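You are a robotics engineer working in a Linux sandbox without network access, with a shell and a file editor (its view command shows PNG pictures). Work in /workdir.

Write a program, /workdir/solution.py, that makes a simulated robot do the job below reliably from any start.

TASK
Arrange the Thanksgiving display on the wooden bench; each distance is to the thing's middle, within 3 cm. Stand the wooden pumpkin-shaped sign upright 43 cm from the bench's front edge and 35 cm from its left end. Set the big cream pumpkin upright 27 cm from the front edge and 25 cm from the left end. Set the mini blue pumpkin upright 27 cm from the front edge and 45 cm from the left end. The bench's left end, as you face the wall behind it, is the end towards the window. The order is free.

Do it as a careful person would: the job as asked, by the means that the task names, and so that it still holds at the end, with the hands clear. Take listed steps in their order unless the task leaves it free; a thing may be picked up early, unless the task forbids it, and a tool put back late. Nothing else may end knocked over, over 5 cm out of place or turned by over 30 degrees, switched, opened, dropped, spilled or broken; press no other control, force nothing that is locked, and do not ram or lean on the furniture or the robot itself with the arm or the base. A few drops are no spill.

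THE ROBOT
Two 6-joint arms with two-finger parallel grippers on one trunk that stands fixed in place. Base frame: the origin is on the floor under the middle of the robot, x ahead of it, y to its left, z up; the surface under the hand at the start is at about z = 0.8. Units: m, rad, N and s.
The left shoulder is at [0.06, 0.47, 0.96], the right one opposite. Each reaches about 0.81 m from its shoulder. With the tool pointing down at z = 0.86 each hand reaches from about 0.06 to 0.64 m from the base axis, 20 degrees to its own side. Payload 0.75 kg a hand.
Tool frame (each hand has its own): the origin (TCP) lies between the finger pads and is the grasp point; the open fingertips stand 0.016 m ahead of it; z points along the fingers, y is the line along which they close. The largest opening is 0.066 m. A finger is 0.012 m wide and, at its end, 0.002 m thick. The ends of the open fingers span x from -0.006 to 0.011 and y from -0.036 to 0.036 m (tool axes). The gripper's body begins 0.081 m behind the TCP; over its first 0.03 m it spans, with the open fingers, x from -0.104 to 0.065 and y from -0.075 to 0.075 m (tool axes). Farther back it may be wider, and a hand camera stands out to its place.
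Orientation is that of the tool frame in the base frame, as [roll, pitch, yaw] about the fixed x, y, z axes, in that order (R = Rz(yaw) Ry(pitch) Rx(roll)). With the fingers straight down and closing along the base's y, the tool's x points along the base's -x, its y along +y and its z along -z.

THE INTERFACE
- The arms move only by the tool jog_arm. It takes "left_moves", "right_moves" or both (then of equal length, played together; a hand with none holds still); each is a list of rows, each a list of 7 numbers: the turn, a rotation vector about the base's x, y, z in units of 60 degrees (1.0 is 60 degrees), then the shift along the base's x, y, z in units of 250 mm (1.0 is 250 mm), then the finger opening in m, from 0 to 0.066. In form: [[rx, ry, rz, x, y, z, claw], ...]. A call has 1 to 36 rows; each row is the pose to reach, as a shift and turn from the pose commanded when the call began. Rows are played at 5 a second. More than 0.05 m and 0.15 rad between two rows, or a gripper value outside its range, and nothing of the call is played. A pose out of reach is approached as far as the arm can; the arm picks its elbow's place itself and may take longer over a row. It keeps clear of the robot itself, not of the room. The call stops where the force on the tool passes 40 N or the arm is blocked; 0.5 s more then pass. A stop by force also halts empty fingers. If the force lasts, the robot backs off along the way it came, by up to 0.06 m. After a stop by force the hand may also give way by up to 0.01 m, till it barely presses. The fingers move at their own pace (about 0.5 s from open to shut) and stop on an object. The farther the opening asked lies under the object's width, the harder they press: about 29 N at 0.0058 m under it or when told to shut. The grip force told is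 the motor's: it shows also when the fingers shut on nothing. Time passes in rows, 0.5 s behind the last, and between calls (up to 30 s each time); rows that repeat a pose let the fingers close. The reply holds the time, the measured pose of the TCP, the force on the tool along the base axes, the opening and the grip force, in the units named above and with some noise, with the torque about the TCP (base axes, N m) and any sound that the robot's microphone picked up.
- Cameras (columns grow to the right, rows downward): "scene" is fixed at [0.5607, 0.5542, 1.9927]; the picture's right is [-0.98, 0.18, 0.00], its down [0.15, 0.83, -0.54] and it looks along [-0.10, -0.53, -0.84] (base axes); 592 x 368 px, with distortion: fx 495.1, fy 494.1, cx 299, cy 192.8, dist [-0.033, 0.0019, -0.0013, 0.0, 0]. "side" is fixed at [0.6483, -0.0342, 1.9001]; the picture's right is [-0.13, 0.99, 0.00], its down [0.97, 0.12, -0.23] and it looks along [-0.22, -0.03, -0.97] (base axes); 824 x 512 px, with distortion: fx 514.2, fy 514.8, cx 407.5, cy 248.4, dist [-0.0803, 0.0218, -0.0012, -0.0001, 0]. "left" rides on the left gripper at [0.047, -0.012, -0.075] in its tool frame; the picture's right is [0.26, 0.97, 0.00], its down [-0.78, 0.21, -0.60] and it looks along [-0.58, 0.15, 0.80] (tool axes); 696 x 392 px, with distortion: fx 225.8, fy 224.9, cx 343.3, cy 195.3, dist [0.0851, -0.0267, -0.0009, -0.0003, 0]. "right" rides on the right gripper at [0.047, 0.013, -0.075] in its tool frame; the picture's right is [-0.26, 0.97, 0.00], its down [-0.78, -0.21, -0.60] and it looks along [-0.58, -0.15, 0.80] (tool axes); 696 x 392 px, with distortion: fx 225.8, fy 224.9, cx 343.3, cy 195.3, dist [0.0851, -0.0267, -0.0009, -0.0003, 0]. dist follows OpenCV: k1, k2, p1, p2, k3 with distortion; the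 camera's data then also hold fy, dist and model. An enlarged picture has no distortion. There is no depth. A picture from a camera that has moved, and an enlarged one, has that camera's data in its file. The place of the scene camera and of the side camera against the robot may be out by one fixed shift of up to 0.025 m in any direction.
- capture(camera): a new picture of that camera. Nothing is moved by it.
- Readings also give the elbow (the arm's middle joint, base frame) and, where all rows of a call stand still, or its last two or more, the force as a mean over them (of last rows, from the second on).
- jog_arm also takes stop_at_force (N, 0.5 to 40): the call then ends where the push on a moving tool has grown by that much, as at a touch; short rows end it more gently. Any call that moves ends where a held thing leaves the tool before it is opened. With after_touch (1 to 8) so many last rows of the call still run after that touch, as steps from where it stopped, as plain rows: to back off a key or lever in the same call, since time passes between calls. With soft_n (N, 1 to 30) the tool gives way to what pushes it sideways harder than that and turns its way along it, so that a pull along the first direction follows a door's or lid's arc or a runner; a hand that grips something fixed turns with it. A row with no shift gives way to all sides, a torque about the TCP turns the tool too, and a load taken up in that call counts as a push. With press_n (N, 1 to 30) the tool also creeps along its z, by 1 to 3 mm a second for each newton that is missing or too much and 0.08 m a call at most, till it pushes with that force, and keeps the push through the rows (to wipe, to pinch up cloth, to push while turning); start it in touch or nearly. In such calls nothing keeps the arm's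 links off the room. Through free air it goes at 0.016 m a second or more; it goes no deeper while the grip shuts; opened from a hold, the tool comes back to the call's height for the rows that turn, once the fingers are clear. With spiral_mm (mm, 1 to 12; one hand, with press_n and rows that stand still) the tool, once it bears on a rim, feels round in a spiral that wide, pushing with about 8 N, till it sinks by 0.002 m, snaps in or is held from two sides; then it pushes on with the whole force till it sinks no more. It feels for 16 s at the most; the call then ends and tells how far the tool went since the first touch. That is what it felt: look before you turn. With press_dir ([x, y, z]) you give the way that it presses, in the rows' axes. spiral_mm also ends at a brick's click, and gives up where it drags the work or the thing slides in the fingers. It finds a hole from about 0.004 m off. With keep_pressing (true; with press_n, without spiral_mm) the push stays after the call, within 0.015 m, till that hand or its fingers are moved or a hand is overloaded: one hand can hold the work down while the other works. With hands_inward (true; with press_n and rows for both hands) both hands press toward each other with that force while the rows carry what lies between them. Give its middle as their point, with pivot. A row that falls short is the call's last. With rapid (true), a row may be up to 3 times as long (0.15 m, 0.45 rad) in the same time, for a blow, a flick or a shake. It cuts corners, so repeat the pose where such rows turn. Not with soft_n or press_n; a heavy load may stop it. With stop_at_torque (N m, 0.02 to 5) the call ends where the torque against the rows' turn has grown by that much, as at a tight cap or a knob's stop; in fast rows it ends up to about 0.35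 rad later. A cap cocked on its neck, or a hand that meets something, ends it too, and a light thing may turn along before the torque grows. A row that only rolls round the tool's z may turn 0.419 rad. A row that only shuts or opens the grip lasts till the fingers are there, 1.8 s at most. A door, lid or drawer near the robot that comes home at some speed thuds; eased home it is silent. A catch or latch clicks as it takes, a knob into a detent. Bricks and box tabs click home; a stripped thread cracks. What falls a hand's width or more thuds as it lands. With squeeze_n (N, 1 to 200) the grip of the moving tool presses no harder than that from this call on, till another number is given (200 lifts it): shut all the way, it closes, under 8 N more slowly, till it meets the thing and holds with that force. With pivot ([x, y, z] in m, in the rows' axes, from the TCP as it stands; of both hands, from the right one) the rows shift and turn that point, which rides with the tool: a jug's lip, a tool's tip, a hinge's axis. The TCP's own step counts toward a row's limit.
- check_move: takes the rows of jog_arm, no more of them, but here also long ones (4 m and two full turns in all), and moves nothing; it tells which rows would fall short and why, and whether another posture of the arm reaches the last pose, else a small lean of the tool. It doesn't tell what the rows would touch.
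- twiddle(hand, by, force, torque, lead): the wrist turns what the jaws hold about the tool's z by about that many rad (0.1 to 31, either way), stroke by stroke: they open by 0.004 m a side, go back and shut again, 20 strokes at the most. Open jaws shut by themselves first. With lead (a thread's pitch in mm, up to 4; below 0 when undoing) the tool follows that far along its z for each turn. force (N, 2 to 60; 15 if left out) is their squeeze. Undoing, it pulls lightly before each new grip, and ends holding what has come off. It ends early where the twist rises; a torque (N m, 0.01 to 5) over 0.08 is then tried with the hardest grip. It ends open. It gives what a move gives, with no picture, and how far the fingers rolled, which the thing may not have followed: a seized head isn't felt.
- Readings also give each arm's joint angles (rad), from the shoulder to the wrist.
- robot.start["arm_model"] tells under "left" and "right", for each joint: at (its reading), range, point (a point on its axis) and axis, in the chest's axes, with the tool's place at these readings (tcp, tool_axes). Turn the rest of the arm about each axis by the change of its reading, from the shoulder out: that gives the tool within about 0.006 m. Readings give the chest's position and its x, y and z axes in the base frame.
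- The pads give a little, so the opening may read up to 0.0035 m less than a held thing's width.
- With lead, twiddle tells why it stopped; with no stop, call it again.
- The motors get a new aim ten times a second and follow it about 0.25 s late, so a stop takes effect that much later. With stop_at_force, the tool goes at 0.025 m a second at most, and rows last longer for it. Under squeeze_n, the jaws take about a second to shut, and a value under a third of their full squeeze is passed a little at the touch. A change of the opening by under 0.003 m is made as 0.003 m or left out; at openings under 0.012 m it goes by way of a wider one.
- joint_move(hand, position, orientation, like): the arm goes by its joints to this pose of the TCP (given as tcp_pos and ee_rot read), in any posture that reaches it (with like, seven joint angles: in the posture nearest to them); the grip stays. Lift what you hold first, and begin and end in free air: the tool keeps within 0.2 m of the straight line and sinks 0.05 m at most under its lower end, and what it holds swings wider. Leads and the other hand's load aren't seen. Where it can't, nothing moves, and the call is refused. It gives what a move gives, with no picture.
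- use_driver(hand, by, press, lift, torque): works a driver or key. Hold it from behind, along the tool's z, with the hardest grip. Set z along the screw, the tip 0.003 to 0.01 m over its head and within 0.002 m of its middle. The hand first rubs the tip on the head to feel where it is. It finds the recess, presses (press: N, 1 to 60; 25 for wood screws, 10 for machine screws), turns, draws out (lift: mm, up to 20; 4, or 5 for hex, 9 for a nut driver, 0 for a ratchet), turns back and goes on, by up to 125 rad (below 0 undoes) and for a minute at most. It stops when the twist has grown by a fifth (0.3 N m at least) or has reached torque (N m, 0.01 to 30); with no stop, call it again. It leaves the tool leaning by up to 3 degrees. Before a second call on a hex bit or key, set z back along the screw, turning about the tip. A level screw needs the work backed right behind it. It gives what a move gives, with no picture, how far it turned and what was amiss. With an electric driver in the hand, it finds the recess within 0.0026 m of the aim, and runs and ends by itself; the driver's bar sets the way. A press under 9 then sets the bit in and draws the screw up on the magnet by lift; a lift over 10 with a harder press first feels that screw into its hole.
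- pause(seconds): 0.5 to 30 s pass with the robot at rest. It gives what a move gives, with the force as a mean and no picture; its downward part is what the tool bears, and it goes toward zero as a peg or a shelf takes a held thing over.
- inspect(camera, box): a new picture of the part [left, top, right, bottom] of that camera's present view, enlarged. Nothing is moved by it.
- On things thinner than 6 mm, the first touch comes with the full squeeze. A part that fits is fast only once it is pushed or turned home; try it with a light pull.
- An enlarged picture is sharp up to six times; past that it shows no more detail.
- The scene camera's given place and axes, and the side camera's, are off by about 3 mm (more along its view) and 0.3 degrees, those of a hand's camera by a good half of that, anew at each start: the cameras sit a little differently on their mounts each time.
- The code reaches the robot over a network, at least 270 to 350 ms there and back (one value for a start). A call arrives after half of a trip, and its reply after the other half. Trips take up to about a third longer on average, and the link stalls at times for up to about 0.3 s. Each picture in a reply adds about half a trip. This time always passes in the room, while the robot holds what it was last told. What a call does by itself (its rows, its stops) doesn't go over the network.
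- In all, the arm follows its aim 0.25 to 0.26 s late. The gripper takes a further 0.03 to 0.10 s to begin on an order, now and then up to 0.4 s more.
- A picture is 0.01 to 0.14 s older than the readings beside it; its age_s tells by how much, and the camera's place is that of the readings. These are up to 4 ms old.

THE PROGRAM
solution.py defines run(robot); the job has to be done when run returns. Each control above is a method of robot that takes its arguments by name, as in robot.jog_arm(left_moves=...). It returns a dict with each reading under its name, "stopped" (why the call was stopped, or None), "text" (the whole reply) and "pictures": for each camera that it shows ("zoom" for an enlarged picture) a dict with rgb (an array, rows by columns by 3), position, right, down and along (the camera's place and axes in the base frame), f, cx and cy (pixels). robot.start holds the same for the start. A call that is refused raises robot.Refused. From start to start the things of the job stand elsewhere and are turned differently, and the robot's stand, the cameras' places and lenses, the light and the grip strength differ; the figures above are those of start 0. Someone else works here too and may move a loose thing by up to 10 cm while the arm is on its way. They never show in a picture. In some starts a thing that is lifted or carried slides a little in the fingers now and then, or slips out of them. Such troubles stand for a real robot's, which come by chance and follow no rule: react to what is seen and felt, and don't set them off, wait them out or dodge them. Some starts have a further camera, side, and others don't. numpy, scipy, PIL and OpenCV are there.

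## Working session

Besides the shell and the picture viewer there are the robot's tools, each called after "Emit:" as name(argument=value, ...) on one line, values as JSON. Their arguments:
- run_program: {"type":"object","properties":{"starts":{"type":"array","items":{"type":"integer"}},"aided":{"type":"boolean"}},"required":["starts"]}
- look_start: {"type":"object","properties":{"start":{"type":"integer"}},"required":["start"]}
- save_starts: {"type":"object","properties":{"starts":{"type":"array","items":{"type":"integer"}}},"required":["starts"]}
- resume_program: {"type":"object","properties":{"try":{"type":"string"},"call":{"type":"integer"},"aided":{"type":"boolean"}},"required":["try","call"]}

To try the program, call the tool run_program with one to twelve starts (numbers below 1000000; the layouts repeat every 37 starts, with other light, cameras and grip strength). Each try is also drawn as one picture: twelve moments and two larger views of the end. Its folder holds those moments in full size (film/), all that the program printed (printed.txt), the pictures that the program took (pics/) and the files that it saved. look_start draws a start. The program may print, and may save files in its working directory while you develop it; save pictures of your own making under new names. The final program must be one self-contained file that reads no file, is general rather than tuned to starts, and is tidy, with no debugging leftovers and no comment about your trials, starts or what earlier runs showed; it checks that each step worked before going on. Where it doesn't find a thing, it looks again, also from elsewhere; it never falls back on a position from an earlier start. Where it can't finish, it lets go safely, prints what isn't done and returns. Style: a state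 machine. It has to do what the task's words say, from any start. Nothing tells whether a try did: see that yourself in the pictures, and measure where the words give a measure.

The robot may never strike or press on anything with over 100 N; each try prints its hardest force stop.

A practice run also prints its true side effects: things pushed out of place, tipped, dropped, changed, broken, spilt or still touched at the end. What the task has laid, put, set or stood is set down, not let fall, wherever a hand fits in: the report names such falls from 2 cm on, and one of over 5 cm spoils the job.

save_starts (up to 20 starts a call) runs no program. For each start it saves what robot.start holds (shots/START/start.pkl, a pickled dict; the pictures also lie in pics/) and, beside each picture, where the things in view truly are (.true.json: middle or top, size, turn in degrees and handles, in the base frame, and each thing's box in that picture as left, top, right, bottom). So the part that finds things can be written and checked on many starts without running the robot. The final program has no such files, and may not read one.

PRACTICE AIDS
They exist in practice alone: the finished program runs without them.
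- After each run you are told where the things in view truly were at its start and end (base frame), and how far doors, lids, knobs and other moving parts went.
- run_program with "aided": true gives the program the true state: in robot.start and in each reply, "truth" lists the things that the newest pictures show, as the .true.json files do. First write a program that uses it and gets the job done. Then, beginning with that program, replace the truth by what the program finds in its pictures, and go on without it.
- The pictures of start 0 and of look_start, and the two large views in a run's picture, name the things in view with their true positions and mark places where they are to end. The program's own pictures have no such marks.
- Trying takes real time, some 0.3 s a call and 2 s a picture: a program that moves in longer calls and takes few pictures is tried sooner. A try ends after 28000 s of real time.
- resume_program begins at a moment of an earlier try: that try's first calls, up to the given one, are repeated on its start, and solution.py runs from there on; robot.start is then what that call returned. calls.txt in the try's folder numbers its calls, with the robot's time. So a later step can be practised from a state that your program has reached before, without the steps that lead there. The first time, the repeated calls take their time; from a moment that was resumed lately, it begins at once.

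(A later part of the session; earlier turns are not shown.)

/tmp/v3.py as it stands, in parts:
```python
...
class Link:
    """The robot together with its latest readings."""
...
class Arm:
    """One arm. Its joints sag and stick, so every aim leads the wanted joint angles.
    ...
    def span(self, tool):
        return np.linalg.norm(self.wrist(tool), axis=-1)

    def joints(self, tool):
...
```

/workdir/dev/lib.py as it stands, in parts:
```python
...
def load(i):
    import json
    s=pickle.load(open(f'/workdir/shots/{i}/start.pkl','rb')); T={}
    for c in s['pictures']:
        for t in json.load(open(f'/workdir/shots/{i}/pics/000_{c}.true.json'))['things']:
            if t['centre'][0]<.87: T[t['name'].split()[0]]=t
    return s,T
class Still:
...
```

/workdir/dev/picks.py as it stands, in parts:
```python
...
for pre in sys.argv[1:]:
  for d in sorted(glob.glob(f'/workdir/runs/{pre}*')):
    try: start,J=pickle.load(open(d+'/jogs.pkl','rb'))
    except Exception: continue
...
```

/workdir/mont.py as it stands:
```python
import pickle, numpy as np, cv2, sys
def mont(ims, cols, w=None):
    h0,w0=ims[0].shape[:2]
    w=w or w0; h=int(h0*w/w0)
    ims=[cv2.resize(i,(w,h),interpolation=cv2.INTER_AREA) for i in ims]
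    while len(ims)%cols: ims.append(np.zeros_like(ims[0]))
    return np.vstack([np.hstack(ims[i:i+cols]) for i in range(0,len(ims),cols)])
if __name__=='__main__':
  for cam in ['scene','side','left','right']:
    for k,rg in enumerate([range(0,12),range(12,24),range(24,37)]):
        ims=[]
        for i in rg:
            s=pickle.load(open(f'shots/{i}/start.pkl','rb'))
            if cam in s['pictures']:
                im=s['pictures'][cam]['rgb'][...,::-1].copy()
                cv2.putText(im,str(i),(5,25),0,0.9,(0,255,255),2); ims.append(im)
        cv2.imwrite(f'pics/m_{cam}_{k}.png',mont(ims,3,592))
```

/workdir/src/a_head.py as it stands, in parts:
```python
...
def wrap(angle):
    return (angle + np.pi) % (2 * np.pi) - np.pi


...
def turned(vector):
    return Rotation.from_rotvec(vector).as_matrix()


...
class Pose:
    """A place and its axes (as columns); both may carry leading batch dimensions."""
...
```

Emit:
run_program(starts=[5000,5012,5015,4031,4010,4013,4015,4035,4014,5004,5025,5028], aided=true)

```text
start 5000: the program ran to its end; ended at 626 s after 340 calls; force stops 2, the hardest at 40 N; side effects: none; picture: runs/037_start5000/film.png
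truly, at the start (base frame, m): wooden pumpkin sign middle [0.626, -0.424, 0.922], turned 0.0 degrees; decorating bench middle [0.666, -0.69, 0.4], turned 0.0 degrees; cream pumpkin middle [0.371, -0.227, 0.856], turned 88.0 degrees; mini pumpkin middle [0.392, -0.44, 0.83], turned -110.0 degrees; left bench drawer middle [0.407, -0.077, 0.669], slid to 0.0 (shut 0.0, open 0.36)
truly, at the end (base frame, m): wooden pumpkin sign middle [0.633, -0.031, 0.922], turned 80.0 degrees; decorating bench middle [0.666, -0.69, 0.4], turned 0.0 degrees; cream pumpkin middle [0.463, 0.063, 0.856], turned 122.0 degrees; mini pumpkin middle [0.469, -0.133, 0.83], turned -134.0 degrees
truly, parts that move: left bench drawer slides from 0 (shut) to 360 (open) mm: 0 at the start, 0 to 0 on the way, 0 at the end; lantern door turns from 0 (shut) to 120 (open) degrees: 0 at the start, 0 to 0 on the way, 0 at the end; middle bench drawer slides from 0 (shut) to 360 (open) mm: 0 at the start, 0 to 0 on the way, 0 at the end
 yaw -1 | m  [1 4 0] yaw 84




























































































































































































































































































































































































































































































































































































































































































































































































































































































































































































































































































































































































































































































































































































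




































































































































































































































































































































































































































































































































































































































































































































































































































































































































































































































































































END cream [-7 -7] t0 wooden [ 3 -1] t1 mini [-1 -3] t0 tries [1, 4, 2]

start 5012: the program ran to its end; ended at 600 s after 301 calls; force stops 0; side effects: none; picture: runs/037_start5012/film.png
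truly, at the start (base frame, m): wooden pumpkin sign middle [0.604, -0.139, 0.922], turned 0.0 degrees; decorating bench middle [0.666, -0.64, 0.4], turned 0.0 degrees; cream pumpkin middle [0.357, 0.041, 0.856], turned -34.0 degrees; mini pumpkin middle [0.355, -0.096, 0.83], turned -21.0 degrees; tall foam gourd middle [0.35, -1.0, 0.869], turned 0.0 degrees; left bench drawer middle [0.407, -0.027, 0.669], slid to 0.0 (shut 0.0, open 0.36)
truly, at the end (base frame, m): wooden pumpkin sign middle [0.629, 0.013, 0.922], turned 16.0 degrees; decorating bench middle [0.666, -0.64, 0.4], turned 0.0 degrees; cream pumpkin middle [0.467, 0.113, 0.856], turned 1.0 degrees; mini pumpkin middle [0.468, -0.085, 0.83], turned -25.0 degrees
truly, parts that move: left bench drawer slides from 0 (shut) to 360 (open) mm: 0 at the start, 0 to 0 on the way, 0 at the end
.559 1.104] w66.1 F1 Fz0   





















































































































































































































































































































































































































































































































































































































































































































































































































































































































































































































































































































































































































































































































































































































































































































































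











































































































































































































































































































































































































































































































































































































































































































































































































































































































































END cream [-3 -7] t0 wooden [-1 -7] t1 mini [-2 -5] t0 tries [2, 3, 1]

start 5015: the program ran to its end; ended at 530 s after 270 calls; force stops 0; side effects: none; picture: runs/037_start5015/film.png
truly, at the start (base frame, m): wooden pumpkin sign middle [0.576, -0.188, 0.922], turned 0.0 degrees; decorating bench middle [0.666, -0.64, 0.4], turned 0.0 degrees; cream pumpkin middle [0.298, -0.004, 0.856], turned 93.0 degrees; mini pumpkin middle [0.293, -0.19, 0.83], turned 65.0 degrees
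truly, at the end (base frame, m): wooden pumpkin sign middle [0.626, 0.013, 0.922], turned 12.0 degrees; decorating bench middle [0.666, -0.64, 0.4], turned 0.0 degrees; cream pumpkin middle [0.47, 0.117, 0.856], turned 76.0 degrees; mini pumpkin middle [0.472, -0.08, 0.83], turned 70.0 degrees
truly, parts that move: left bench drawer slides from 0 (shut) to 360 (open) mm: 0 at the start, 0 to 0 on the way, 0 at the end
0.559 1.102] w66.1 F3 Fz-2   
























































































































































































































































































































































































































































































































































































































































































































































































































































































































































































































































































































































































































































































































































































































































































































































































































































































































































































































































































































































































































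








































































































































































































































































































































































































































































END cream [ 0 -3] t0 wooden [-4 -7] t1 mini [2 0] t0 tries [1, 3, 1]

start 4031: the program ran to its end; ended at 338 s after 163 calls; force stops 0; side effects: none; picture: runs/037_start4031/film.png
truly, at the start (base frame, m): wooden pumpkin sign middle [0.66, -0.085, 0.922], turned 0.0 degrees; decorating bench middle [0.666, -0.64, 0.4], turned 0.0 degrees; cream pumpkin middle [0.346, 0.117, 0.856], turned -68.0 degrees; mini pumpkin middle [0.367, -0.076, 0.83], turned -23.0 degrees
truly, at the end (base frame, m): wooden pumpkin sign middle [0.63, 0.015, 0.922], turned 23.0 degrees; decorating bench middle [0.666, -0.64, 0.4], turned 0.0 degrees; cream pumpkin middle [0.474, 0.113, 0.856], turned -79.0 degrees; mini pumpkin middle [0.47, -0.082, 0.83], turned -18.0 degrees
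truly, parts that move: lantern door turns from 0 (shut) to 120 (open) degrees: 0 at the start, 0 to 0 on the way, 0 at the end
] yaw 1 | m  [0 1 0] yaw -7




































































































































































































































































































































































































































































































































































































































































































































































































































































































































































































































































































































































































































































































































































































































































































































































































































































































































































































































































































































































































































































































































































































































































































































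




























































































































































END cream [ 4 -7] t0 wooden [ 0 -5] t1 mini [ 0 -2] t0 tries [2, 1, 1]

start 4010: the program ran to its end; ended at 569 s after 289 calls; force stops 6, the hardest at 40 N; side effects: none; picture: runs/037_start4010/film.png
truly, at the start (base frame, m): wooden pumpkin sign middle [0.587, -0.065, 0.922], turned 0.0 degrees; decorating bench middle [0.666, -0.59, 0.4], turned 0.0 degrees; cream pumpkin middle [0.359, 0.141, 0.856], turned 107.0 degrees; mini pumpkin middle [0.35, -0.075, 0.83], turned -5.0 degrees
truly, at the end (base frame, m): wooden pumpkin sign middle [0.629, 0.055, 0.922], turned 19.0 degrees; decorating bench middle [0.666, -0.59, 0.4], turned 0.0 degrees; cream pumpkin middle [0.466, 0.165, 0.856], turned 93.0 degrees; mini pumpkin middle [0.472, -0.035, 0.83], turned 6.0 degrees; middle bench drawer middle [0.407, -0.59, 0.669], slid to 0.0 (shut 0.0, open 0.36)
truly, parts that move: middle bench drawer slides from 0 (shut) to 360 (open) mm: 0 at the start, 0 to 0 on the way, 0 at the end
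59 1.104] w66.1 F2 Fz1   






































































































































































































































































































































































































































































































































































































































































































































































































































































































































































































































































































































































































































































































































































































































































































































































































































































































































































































































































































































































































































































































































































































































































































































































































































































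


























END cream [-4 -5] t0 wooden [ -1 -15] t1 mini [ 2 -5] t0 tries [2, 2, 1]

start 4013: the program ran to its end; ended at 394 s after 203 calls; force stops 0; side effects: none; picture: runs/037_start4013/film.png
truly, at the start (base frame, m): wooden pumpkin sign middle [0.604, -0.139, 0.922], turned 0.0 degrees; decorating bench middle [0.666, -0.64, 0.4], turned 0.0 degrees; cream pumpkin middle [0.357, 0.041, 0.856], turned -34.0 degrees; mini pumpkin middle [0.355, -0.096, 0.83], turned -21.0 degrees; tall foam gourd middle [0.35, -1.0, 0.869], turned 0.0 degrees
truly, at the end (base frame, m): wooden pumpkin sign middle [0.632, 0.009, 0.922], turned 11.0 degrees; decorating bench middle [0.666, -0.64, 0.4], turned 0.0 degrees; cream pumpkin middle [0.473, 0.119, 0.856], turned -3.0 degrees; mini pumpkin middle [0.472, -0.084, 0.83], turned -31.0 degrees
 0 | m  [-1  0  0] yaw -9






















































































































































































































































































































































































































































































































































































































































































































































































































































































































































































































































































































































































































































































































































































































































































































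










































































































































































































































































































































































































































































































































































































































































































































































































































































































































































END cream [ 3 -1] t0 wooden [  2 -11] t1 mini [ 2 -4] t0 tries [1, 2, 1]

start 4015: the program ran to its end; ended at 380 s after 179 calls; force stops 0; side effects: none; picture: runs/037_start4015/film.png
truly, at the start (base frame, m): wooden pumpkin sign middle [0.602, -0.142, 0.922], turned 0.0 degrees; decorating bench middle [0.666, -0.69, 0.4], turned 0.0 degrees; cream pumpkin middle [0.352, 0.053, 0.856], turned -89.0 degrees; mini pumpkin middle [0.362, -0.097, 0.83], turned 36.0 degrees; tall foam gourd middle [0.35, -1.05, 0.869], turned 0.0 degrees; middle bench drawer middle [0.407, -0.69, 0.669], slid to 0.0 (shut 0.0, open 0.36); left bench drawer middle [0.407, -0.077, 0.669], slid to 0.0 (shut 0.0, open 0.36)
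truly, at the end (base frame, m): wooden pumpkin sign middle [0.623, -0.031, 0.922], turned 19.0 degrees; decorating bench middle [0.666, -0.69, 0.4], turned 0.0 degrees; cream pumpkin middle [0.473, 0.069, 0.856], turned -57.0 degrees; mini pumpkin middle [0.468, -0.134, 0.83], turned 32.0 degrees
truly, parts that move: middle bench drawer slides from 0 (shut) to 360 (open) mm: 0 at the start, 0 to 0 on the way, 0 at the end; left bench drawer slides from 0 (shut) to 360 (open) mm: 0 at the start, 0 to 0 on the way, 0 at the end
 | m  [-15 -22   0] yaw -67










































































































































































































































































































































































































































































































































































































































































































































































































































































































































































































































































































































































































































































































































































































































































































































































































































































































































































































































































































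






















































































































































































































































































































































































































































































































































































END cream [ 3 -1] t0 wooden [-7 -1] t1 mini [-2 -4] t0 tries [3, 1, 1]

start 4035: the program ran to its end; ended at 407 s after 225 calls; force stops 1, the hardest at 40 N; side effects: none; picture: runs/037_start4035/film.png
truly, at the start (base frame, m): wooden pumpkin sign middle [0.647, -0.174, 0.922], turned 0.0 degrees; decorating bench middle [0.666, -0.64, 0.4], turned 0.0 degrees; cream pumpkin middle [0.392, 0.014, 0.856], turned -117.0 degrees; mini pumpkin middle [0.412, -0.137, 0.83], turned -171.0 degrees
truly, at the end (base frame, m): wooden pumpkin sign middle [0.626, 0.018, 0.922], turned 63.0 degrees; decorating bench middle [0.666, -0.64, 0.4], turned 0.0 degrees; cream pumpkin middle [0.466, 0.116, 0.856], turned -122.0 degrees; mini pumpkin middle [0.471, -0.081, 0.83], turned -166.0 degrees
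 -0 | m  [-4 -9  0] yaw 141




































































































































































































































































































































































































































































































































































































































































































































































































































































































































































































































































































































































































































































































































































































































































































































































































































































































































































































































































































































































































































































































































































































































































































































































































































































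




























END cream [-4 -4] t0 wooden [-4 -2] t1 mini [ 1 -1] t0 tries [1, 2, 1]

start 4014: the program ran to its end; ended at 391 s after 208 calls; force stops 0; side effects: none; picture: runs/037_start4014/film.png
truly, at the start (base frame, m): wooden pumpkin sign middle [0.66, -0.115, 0.922], turned 0.0 degrees; decorating bench middle [0.666, -0.64, 0.4], turned 0.0 degrees; cream pumpkin middle [0.357, 0.094, 0.856], turned -162.0 degrees; mini pumpkin middle [0.351, -0.12, 0.83], turned 82.0 degrees
truly, at the end (base frame, m): wooden pumpkin sign middle [0.633, 0.016, 0.922], turned 74.0 degrees; decorating bench middle [0.666, -0.64, 0.4], turned 0.0 degrees; cream pumpkin middle [0.469, 0.113, 0.856], turned -156.0 degrees; mini pumpkin middle [0.469, -0.082, 0.83], turned 82.0 degrees
-4 | m  [ 4 -4  0] yaw -112





















































































































































































































































































































































































































































































































































































































































































































































































































































































































































































































































































































































































































































































































































































































































































































































































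











































































































































































































































































































































































































































































































































































































































































































































































































































































































END cream [-1 -7] t0 wooden [ 3 -4] t1 mini [-1 -2] t0 tries [1, 2, 1]

start 5004: the program ran to its end; ended at 326 s after 170 calls; force stops 2, the hardest at 40 N; side effects: none; picture: runs/037_start5004/film.png
truly, at the start (base frame, m): wooden pumpkin sign middle [0.565, -0.149, 0.922], turned 0.0 degrees; decorating bench middle [0.666, -0.69, 0.4], turned 0.0 degrees; cream pumpkin middle [0.364, 0.002, 0.856], turned -104.0 degrees; mini pumpkin middle [0.346, -0.147, 0.83], turned 90.0 degrees
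truly, at the end (base frame, m): wooden pumpkin sign middle [0.628, -0.037, 0.922], turned 19.0 degrees; decorating bench middle [0.666, -0.69, 0.4], turned 0.0 degrees; cream pumpkin middle [0.468, 0.066, 0.856], turned -118.0 degrees; mini pumpkin middle [0.471, -0.134, 0.83], turned 94.0 degrees
.561 1.103] w65.8 F5 Fz4   






















































































































































































































































































































































































































































































































































































































































































































































































































































































































































































































































































































































































































































































































































































































































































































































































































































































































































































































































































































































































































































































































































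










































































































































































































































































































































END cream [-2 -4] t0 wooden [-2 -7] t1 mini [ 1 -4] t0 tries [1, 1, 1]

start 5025: the program ran to its end; ended at 395 s after 222 calls; force stops 6, the hardest at 40 N; side effects: none; picture: runs/037_start5025/film.png
truly, at the start (base frame, m): wooden pumpkin sign middle [0.643, -0.146, 0.922], turned 0.0 degrees; decorating bench middle [0.666, -0.64, 0.4], turned 0.0 degrees; cream pumpkin middle [0.386, -0.012, 0.856], turned -77.0 degrees; mini pumpkin middle [0.357, -0.153, 0.83], turned -61.0 degrees; left bench drawer middle [0.407, -0.027, 0.669], slid to 0.0 (shut 0.0, open 0.36)
truly, at the end (base frame, m): wooden pumpkin sign middle [0.633, 0.017, 0.922], turned 15.0 degrees; decorating bench middle [0.666, -0.64, 0.4], turned 0.0 degrees; cream pumpkin middle [0.47, 0.118, 0.856], turned -87.0 degrees; mini pumpkin middle [0.473, -0.082, 0.83], turned -56.0 degrees
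truly, parts that move: left bench drawer slides from 0 (shut) to 360 (open) mm: 0 at the start, 0 to 0 on the way, 0 at the end
aw 1 | m  [ 1 -3  0] yaw 31



































































































































































































































































































































































































































































































































































































































































































































































































































































































































































































































































































































































































































































































































































































































































































































































































































































































































































































































































































































































































































































































































































































































































































































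





























































































































































END cream [ 0 -2] t0 wooden [ 3 -3] t1 mini [ 3 -2] t0 tries [1, 2, 1]

start 5028: the program ran to its end; ended at 435 s after 215 calls; force stops 0; side effects: none; picture: runs/037_start5028/film.png
truly, at the start (base frame, m): wooden pumpkin sign middle [0.633, -0.175, 0.922], turned 0.0 degrees; decorating bench middle [0.666, -0.64, 0.4], turned 0.0 degrees; cream pumpkin middle [0.374, 0.036, 0.856], turned -119.0 degrees; mini pumpkin middle [0.352, -0.16, 0.83], turned 74.0 degrees; tall foam gourd middle [0.35, -1.0, 0.869], turned 0.0 degrees; tall foam gourd middle [0.35, -1.151, 0.869], turned 0.0 degrees; fabric maple leaf middle [0.515, -1.063, 0.8], its own corners [[0.556, -1.049, 0.8], [0.478, -1.039, 0.8], [0.469, -1.083, 0.8], [0.554, -1.094, 0.8]], 100% lying open
truly, at the end (base frame, m): wooden pumpkin sign middle [0.631, 0.013, 0.922], turned 16.0 degrees; decorating bench middle [0.666, -0.64, 0.4], turned 0.0 degrees; cream pumpkin middle [0.473, 0.115, 0.856], turned -124.0 degrees; mini pumpkin middle [0.47, -0.086, 0.83], turned 82.0 degrees
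-0 | m  [ 1 -1  0] yaw -107




































































































































































































































































































































































































































































































































































































































































































































































































































































































































































































































































































































































































































































































































































































































































































































































































































































































































































































































































































































































































































































































































































































































































































































































































































































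




























END cream [ 3 -5] t0 wooden [ 1 -7] t1 mini [ 0 -6] t0 tries [1, 2, 1]
```

```bash
cd /workdir && cp keep/v2.py solution.py; for d in runs/037_*; do echo "$(basename $d): $(grep 'study cream' $d/printed.txt | sed 's/.*pumpkin \([0-9.]*\).*yaw \([-0-9]*\).*/\2/' | tr '\n' ' ') | $(grep ' curl ' $d/printed.txt | awk '{print $2,$3}' | tr '\n' ' ') | empty grips $(grep -c 'take . .*w0\.0' $d/printed.txt)"; done; cd dev; python3 picks.py 037 | tail -9; cd ..; grep -v "^ *$" runs/037_start4015/printed.txt | awk '/PLAN wooden/{exit} {print}' | grep -E "PLAN|take|lift|ahead|load|find|level|carry" | cut -c1-180 | head -50; grep -E "look (True|False)" runs/037_start4015/printed.txt | tail -4 | cut -c1-200
```

```text
037_start4010: 163 3  | True -160 False 5  | empty grips 0
037_start4013: 4  | False 4  | empty grips 0
037_start4014: 2  | False -5  | empty grips 0
037_start4015: -1 -8 -3  | False -5 False -0 False -0  | empty grips 1
037_start4031: -2 -2  | False -0 False -5  | empty grips 0
037_start4035: -3  | False -1  | empty grips 0
037_start5000: -3  | False -0  | empty grips 0
037_start5004: -1  | False -5  | empty grips 0
037_start5012: -1 3  | False -0 False -5  | empty grips 0
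037_start5015: 2  | False -4  | empty grips 0
037_start5025: -3  | False -1  | empty grips 0
037_start5028: -1  | False -1  | empty grips 0
r 0.53 2 with stops 0 stops 0 levelled 0
l 0.54 0 with stops 0 stops 0 levelled 0
r 0.54 1 with stops 0 stops 0 levelled 0
l 0.55 0 with stops 0 stops 0 levelled 0
r 0.55 0 with stops 0 stops 0 levelled 0
037_start4010 r 0.515>0.500 pitch 22 [ 0.58 -0.05] [  33.  -47.   64.   73.   24. -102.] 20 [(5, 0.506), (7, 0.504), (8, 0.501), (10, 0.503), (11, 0.5), (13, 0.501)]
037_start5000 r 0.460>0.560 pitch 34 [ 0.61 -0.41] [ 18. -64.  81. -58.  42.  97.] 27 [(25, 0.558), (26, 0.558)]
037_start5004 r 0.475>0.579 pitch 32 [ 0.56 -0.14] [ 40. -60.  77. -50.  27.  53.] 15 [(9, 0.55), (14, 0.575)]
037_start5025 r 0.523>0.528 pitch 28 [ 0.63 -0.14] [ 23. -49.  61.  53.  28. -82.] 19 [(2, 0.52), (4, 0.519), (5, 0.516), (7, 0.519), (8, 0.517), (10, 0.519)]
PLAN cream pumpkin left final=True pitch 63 az 0>-25 rel 0 D 0.518 to [0.458 0.045] yaw -25
     ahead True 0.58 E [ 14 -13   4] [ 1.9 -2.1 -0.8] est-true [-14 -23   0] yaw -1 z 0/0 tilt 0/0 off [13.5 12.5 89.2]
     ahead False 0.07 E [ 14 -13   4] [ 1.9 -2.1 -0.9] est-true [-104   12    0] yaw -3 z 0/0 tilt 0/0 off [-1.3 -2.  46.5]
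PLAN cream pumpkin left final=True pitch 54 az -15>-30 rel -10 D 0.523 to [0.458 0.045] yaw -20
     ahead True 0.51 E [  5 -18   0] [ 3.1 -2.5 -1.5] est-true [-16 -22   0] yaw -8 z 0/0 tilt 0/0 off [ 5.9 13.7 87. ]
     ahead True 0.54 E [  3 -21   0] [ 4.1 -2.  -2.3] est-true [-16 -22   0] yaw -7 z 0/0 tilt 0/0 off [-2.   3.1 49.3]
     ahead True 0.56 E [  1 -23  -1] [ 4.4 -1.8 -2.5] est-true [-16 -22   0] yaw -6 z 0/0 tilt 0/0 off [ 0.9  3.  25.9]
     ahead True 0.53 E [  0 -24  -1] [ 4.6 -1.7 -2.7] est-true [-16 -22   0] yaw -6 z 0/0 tilt 0/0 off [-0.6  0.7  0.1]
44 105s take L [0.427 0.019 0.906] w0.0 F3 Fz-0 stopped in row 8 (left hand): the held thing left the tool; the commanded pose is now the    [cream [0.448 0.014 0.856] y-92 t0]
PLAN cream pumpkin right final=True pitch 45 az 5>40 rel 10 D 0.523 to [0.458 0.045] yaw 30
     ahead True 0.45 E [ -6 -19   0] [-1.1  0.2 -1.3] est-true [-16 -21   0] yaw -3 z 0/0 tilt 0/0 off [-5.  18.8 96. ]
     ahead True 0.51 E [ -7 -20   1] [-1.   0.1 -1.5] est-true [-16 -21   0] yaw -3 z 0/0 tilt 0/0 off [-0.3  2.2 50.9]
     ahead True 0.50 E [ -8 -21   1] [-1.   0.1 -1.4] est-true [-16 -21   0] yaw -3 z 0/0 tilt 0/0 off [-0.2  1.  26. ]
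     ahead True 0.51 E [ -9 -22   2] [-1.  -0.1 -1.4] est-true [-16 -21   0] yaw -3 z -0/0 tilt 0/0 off [-0.5 -0.7  2. ]
63 155s take R [0.443 0.014 0.903] w19.1 F5 Fz-0   
64 158s lift R [0.442 0.013 0.912] w19.1 F8 Fz-4    [cream [0.447 0.014 0.865] y-92 t0]
     load 0.53 0.52 E [ -9 -22   2] [-1.  -0.2 -1.3] est-true [-16 -22   1] yaw -3 z 10/9 tilt 1/0 grip [  1  -1 104] slid 1 
67 164s carry R [0.453 0.034 0.919] w19.1 F5 Fz-3    [cream [0.457 0.036 0.871] y-72 t0]
     load 0.48 0.48 E [ -9 -22   2] [-0.9 -0.5 -1.4] est-true [-16 -23   2] yaw -3 z 17/15 tilt 0/0 grip [  1  -1 104] slid 1 
70 168s carry R [0.461 0.05  0.917] w19.1 F14 Fz-2    [cream [0.465 0.052 0.869] y-64 t0]
     load 0.57 0.42 E [-10 -21   2] [-0.8 -0.6 -1.4] est-true [-15 -23   2] yaw -3 z 15/13 tilt 0/0 grip [  1  -1 105] slid 1 
73 172s carry R [0.468 0.065 0.917] w19.1 F8 Fz-5    [cream [0.472 0.068 0.868] y-57 t1]
     load 0.59 0.42 E [-10 -21   2] [-0.7 -0.7 -1.4] est-true [-15 -23   2] yaw -3 z 14/12 tilt 0/1 grip [  1  -1 104] slid 1 
     load 0.60 0.38 E [-10 -21   2] [-0.7 -0.7 -1.4] est-true [-15 -23   2] yaw -3 z 2/0 tilt 0/0 grip [  1  -1 105] slid 1 
     look False c UNSEEN [-14 -22   0] yaw -3 | w  [-14 -19   2] yaw -1 | m  [-15 -22   0] yaw -66
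     look False c UNSEEN [-14 -22   0] yaw -3 | w  [-14 -20   2] yaw -2 | m  [-15 -22   0] yaw -66
     look False c  [-16 -25   0] yaw -3 | w  [-14 -20   0] yaw -2 | m  [-14 -22   0] yaw -66
     look False c  [-16 -24   0] yaw -3 | w  [-13 -20   0] yaw -1 | m  [-15 -22   0] yaw -67
```

```bash
cd /workdir/dev && cat > stops2.py <<'E'
from lib import *
from scipy.optimize import minimize
rows=[]
for pre in sys.argv[1:]:
  for d in sorted(glob.glob(f'/workdir/runs/{pre}*')):
    try: start,J=pickle.load(open(d+'/jogs.pkl','rb'))
    except Exception: continue
    prev=start; k=0
    for j in J:
        if j['tag']=='lift': k+=1
        if j['tag'] in('carry','level') and j['thing'].startswith('wooden'):
            a=Arm(Link(Still(prev)),j['side']); R=np.array(j['rows']); t=a.tool
            end=Pose(t.place+R[-1,3:6]*.25,turned(R[-1,:3]*np.radians(60))@t.axes); q=a.joints(t); dq=wrap(a.joints(end)-q)
            rows.append([hash((d,k))%10**6,'passed' in (j['r']['stopped'] or ''),a.span(t),a.span(end)-a.span(t),*q,*dq,a.outward])
        prev=j['r']
A=np.array(rows,float); y=A[:,1]; span=A[:,2]; ds=A[:,3]; q=A[:,4:10]; dq=A[:,10:16]
print(len(A),y.sum())
for name,m in(('not out',ds<.002),('out',ds>=.002)):
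  print(name,'rows: wrist pitch, columns: span')
  for lo,hi in zip([0,20,25,30,35,45],[20,25,30,35,45,180]):
    o=''
    for a,b in zip([0,.48,.5,.52,.535,.55],[.48,.5,.52,.535,.55,.7]):
        s=m&(np.degrees(q[:,4])>=lo)&(np.degrees(q[:,4])<hi)&(span>=a)&(span<b); o+=f' {int(y[s].sum()):3d}/{s.sum():<4d}'
    print(f'{lo:3d}',o)
import itertools
sg=np.tanh(dq/.004)
print('by sign of shoulder, elbow motion (span>.5)')
for a,b in itertools.product((-1,1),repeat=2):
    s=(np.sign(dq[:,1])==a)&(np.sign(dq[:,2])==b)&(span>.5); print(a,b,int(y[s].sum()),s.sum())
np.set_printoptions(precision=2)
s4=np.sin(q[:,3]); c4=np.cos(q[:,3]); s5=np.sin(q[:,4]); c5=np.cos(q[:,4])
F={'1':0*y+1,'1/h':.15/(.303*np.sin(q[:,2]/2)),'sh':sg[:,1],'el':sg[:,2],'az':np.abs(sg[:,0]),'pitch':sg[:,4]*c4,'roll':(sg[:,5]-sg[:,3]*c5)/s5*s4,'roll4':sg[:,3]*c5/s5*s4,'1/s5':1/s5,'|s4|':np.abs(s4)}
X=np.array(list(F.values())).T
w=minimize(lambda w:np.logaddexp(0,-(2*y-1)*(X@w)).sum()+.01*w@w,np.zeros(X.shape[1]),method='BFGS')
for n,a,e in zip(F,w.x,np.sqrt(np.diag(w.hess_inv))): print(n,round(a,2),'+-',round(e,2))
E
python3 stops2.py 02 032 036 037
```

```text
1733 73.0
not out rows: wrist pitch, columns: span
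  0    0/1      0/0      0/7      0/1      0/12    10/29  
 20    0/17     0/7     14/31     4/15     1/13     0/7   
 25    0/22     0/11     4/23     4/37     3/19     7/21  
 30    0/46     0/15     0/22     1/31     8/26     8/34  
 35    0/51     0/31     0/28     0/32     4/24     1/10  
 45    0/31     0/26     0/15     1/27     2/11     0/4   
out rows: wrist pitch, columns: span
  0    0/0      0/5      0/12     0/12     0/15     0/9   
 20    0/10     0/13     0/30     0/22     0/11     0/8   
 25    0/29     0/30     0/61     0/55     0/59     0/32  
 30    0/39     0/34     0/41     1/39     0/50     0/41  
 35    0/80     0/28     0/54     0/46     0/26     0/14  
 45    0/41     0/14     0/18     0/11     0/7      0/0   
by sign of shoulder, elbow motion (span>.5)
-1 -1 3 87
-1 1 69 183
1 -1 1 801
1 1 0 81
1 -14.68 +- 2.03
1/h 6.25 +- 0.94
sh -4.57 +- 0.93
el 1.1 +- 0.36
az -0.91 +- 0.48
pitch -1.01 +- 0.35
roll -0.31 +- 0.19
roll4 -0.42 +- 0.33
1/s5 0.49 +- 0.2
|s4| 1.44 +- 0.63
```

```bash
cd /workdir; ls; ls keep src dev; md5sum solution.py keep/v2.py /tmp/v3.py; cat dev/build.sh
```

```text
__pycache__
dev
keep
mont.py
pics
runs
shots
solution.py
src
start0
tab.py
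dev:
aheads.py
b25.sh
b26.sh
build.sh
calib.py
camerr.py
col.py
col2.py
cut.py
cut2.py
dist.py
dist2.py
e1.py
e2.py
e3.py
e4.py
exp_grip.py
fing.py
fitshape.py
fitstem.py
geo.py
hands.py
holds.py
kin.py
lagfit.py
lib.py
mem.py
mkset.py
mkstem.py
mkstem2.py
mkzoom.py
mot.py
oracle.py
picks.py
plantest.py
probe.py
rect.py
replay.py
rerun.py
sag.py
sag2.py
sag3.py
score.py
set.pkl
shape.pkl
sheet.py
slides.py
stem.pkl
stem1.py
stem2.pkl
stem2.py
stem3.py
stem4.py
stem5.py
stops.py
stops2.py
sum.py
sysid.py
t1.py
t10.py
t11.py
t12.py
t13.py
t14.py
t15.py
t16.py
t17.py
t18.py
t19.py
t2.py
t20.py
t21.py
t22.py
t23.py
t24.py
t25.py
t26.py
t27.py
t28.py
t3.py
t4.py
t5.py
t6.py
t7.py
t8.py
t9.py
torque.py
trace.py
trips.py
v.sh
wser.py
zooms.pkl

keep:
src_024
src_028
src_029
src_030
src_v1
trace024.py
v1.py
v2.py

src:
a_head.py
b_shapes.py
c_arm.py
d1_view.py
d2_sight.py
d3_eyes.py
e_plan.py
f_job.py
edb0fd52428130cc27010c83fb405eaf  solution.py
edb0fd52428130cc27010c83fb405eaf  keep/v2.py
3b273ae0dfad238655b472b11ecca0f6  /tmp/v3.py
#!/bin/bash
# usage: build.sh oracle|trace|final
cd /workdir
case $1 in
 oracle) cat src/a_head.py src/b_shapes.py src/c_arm.py dev/oracle.py src/e_plan.py src/f_job.py dev/trace.py > solution.py;;
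 trace) cat src/[a-f]*.py dev/trace.py > solution.py;;
 final) cat src/[a-f]*.py > solution.py;;
esac
python3 -m py_compile solution.py && wc -l solution.py
```

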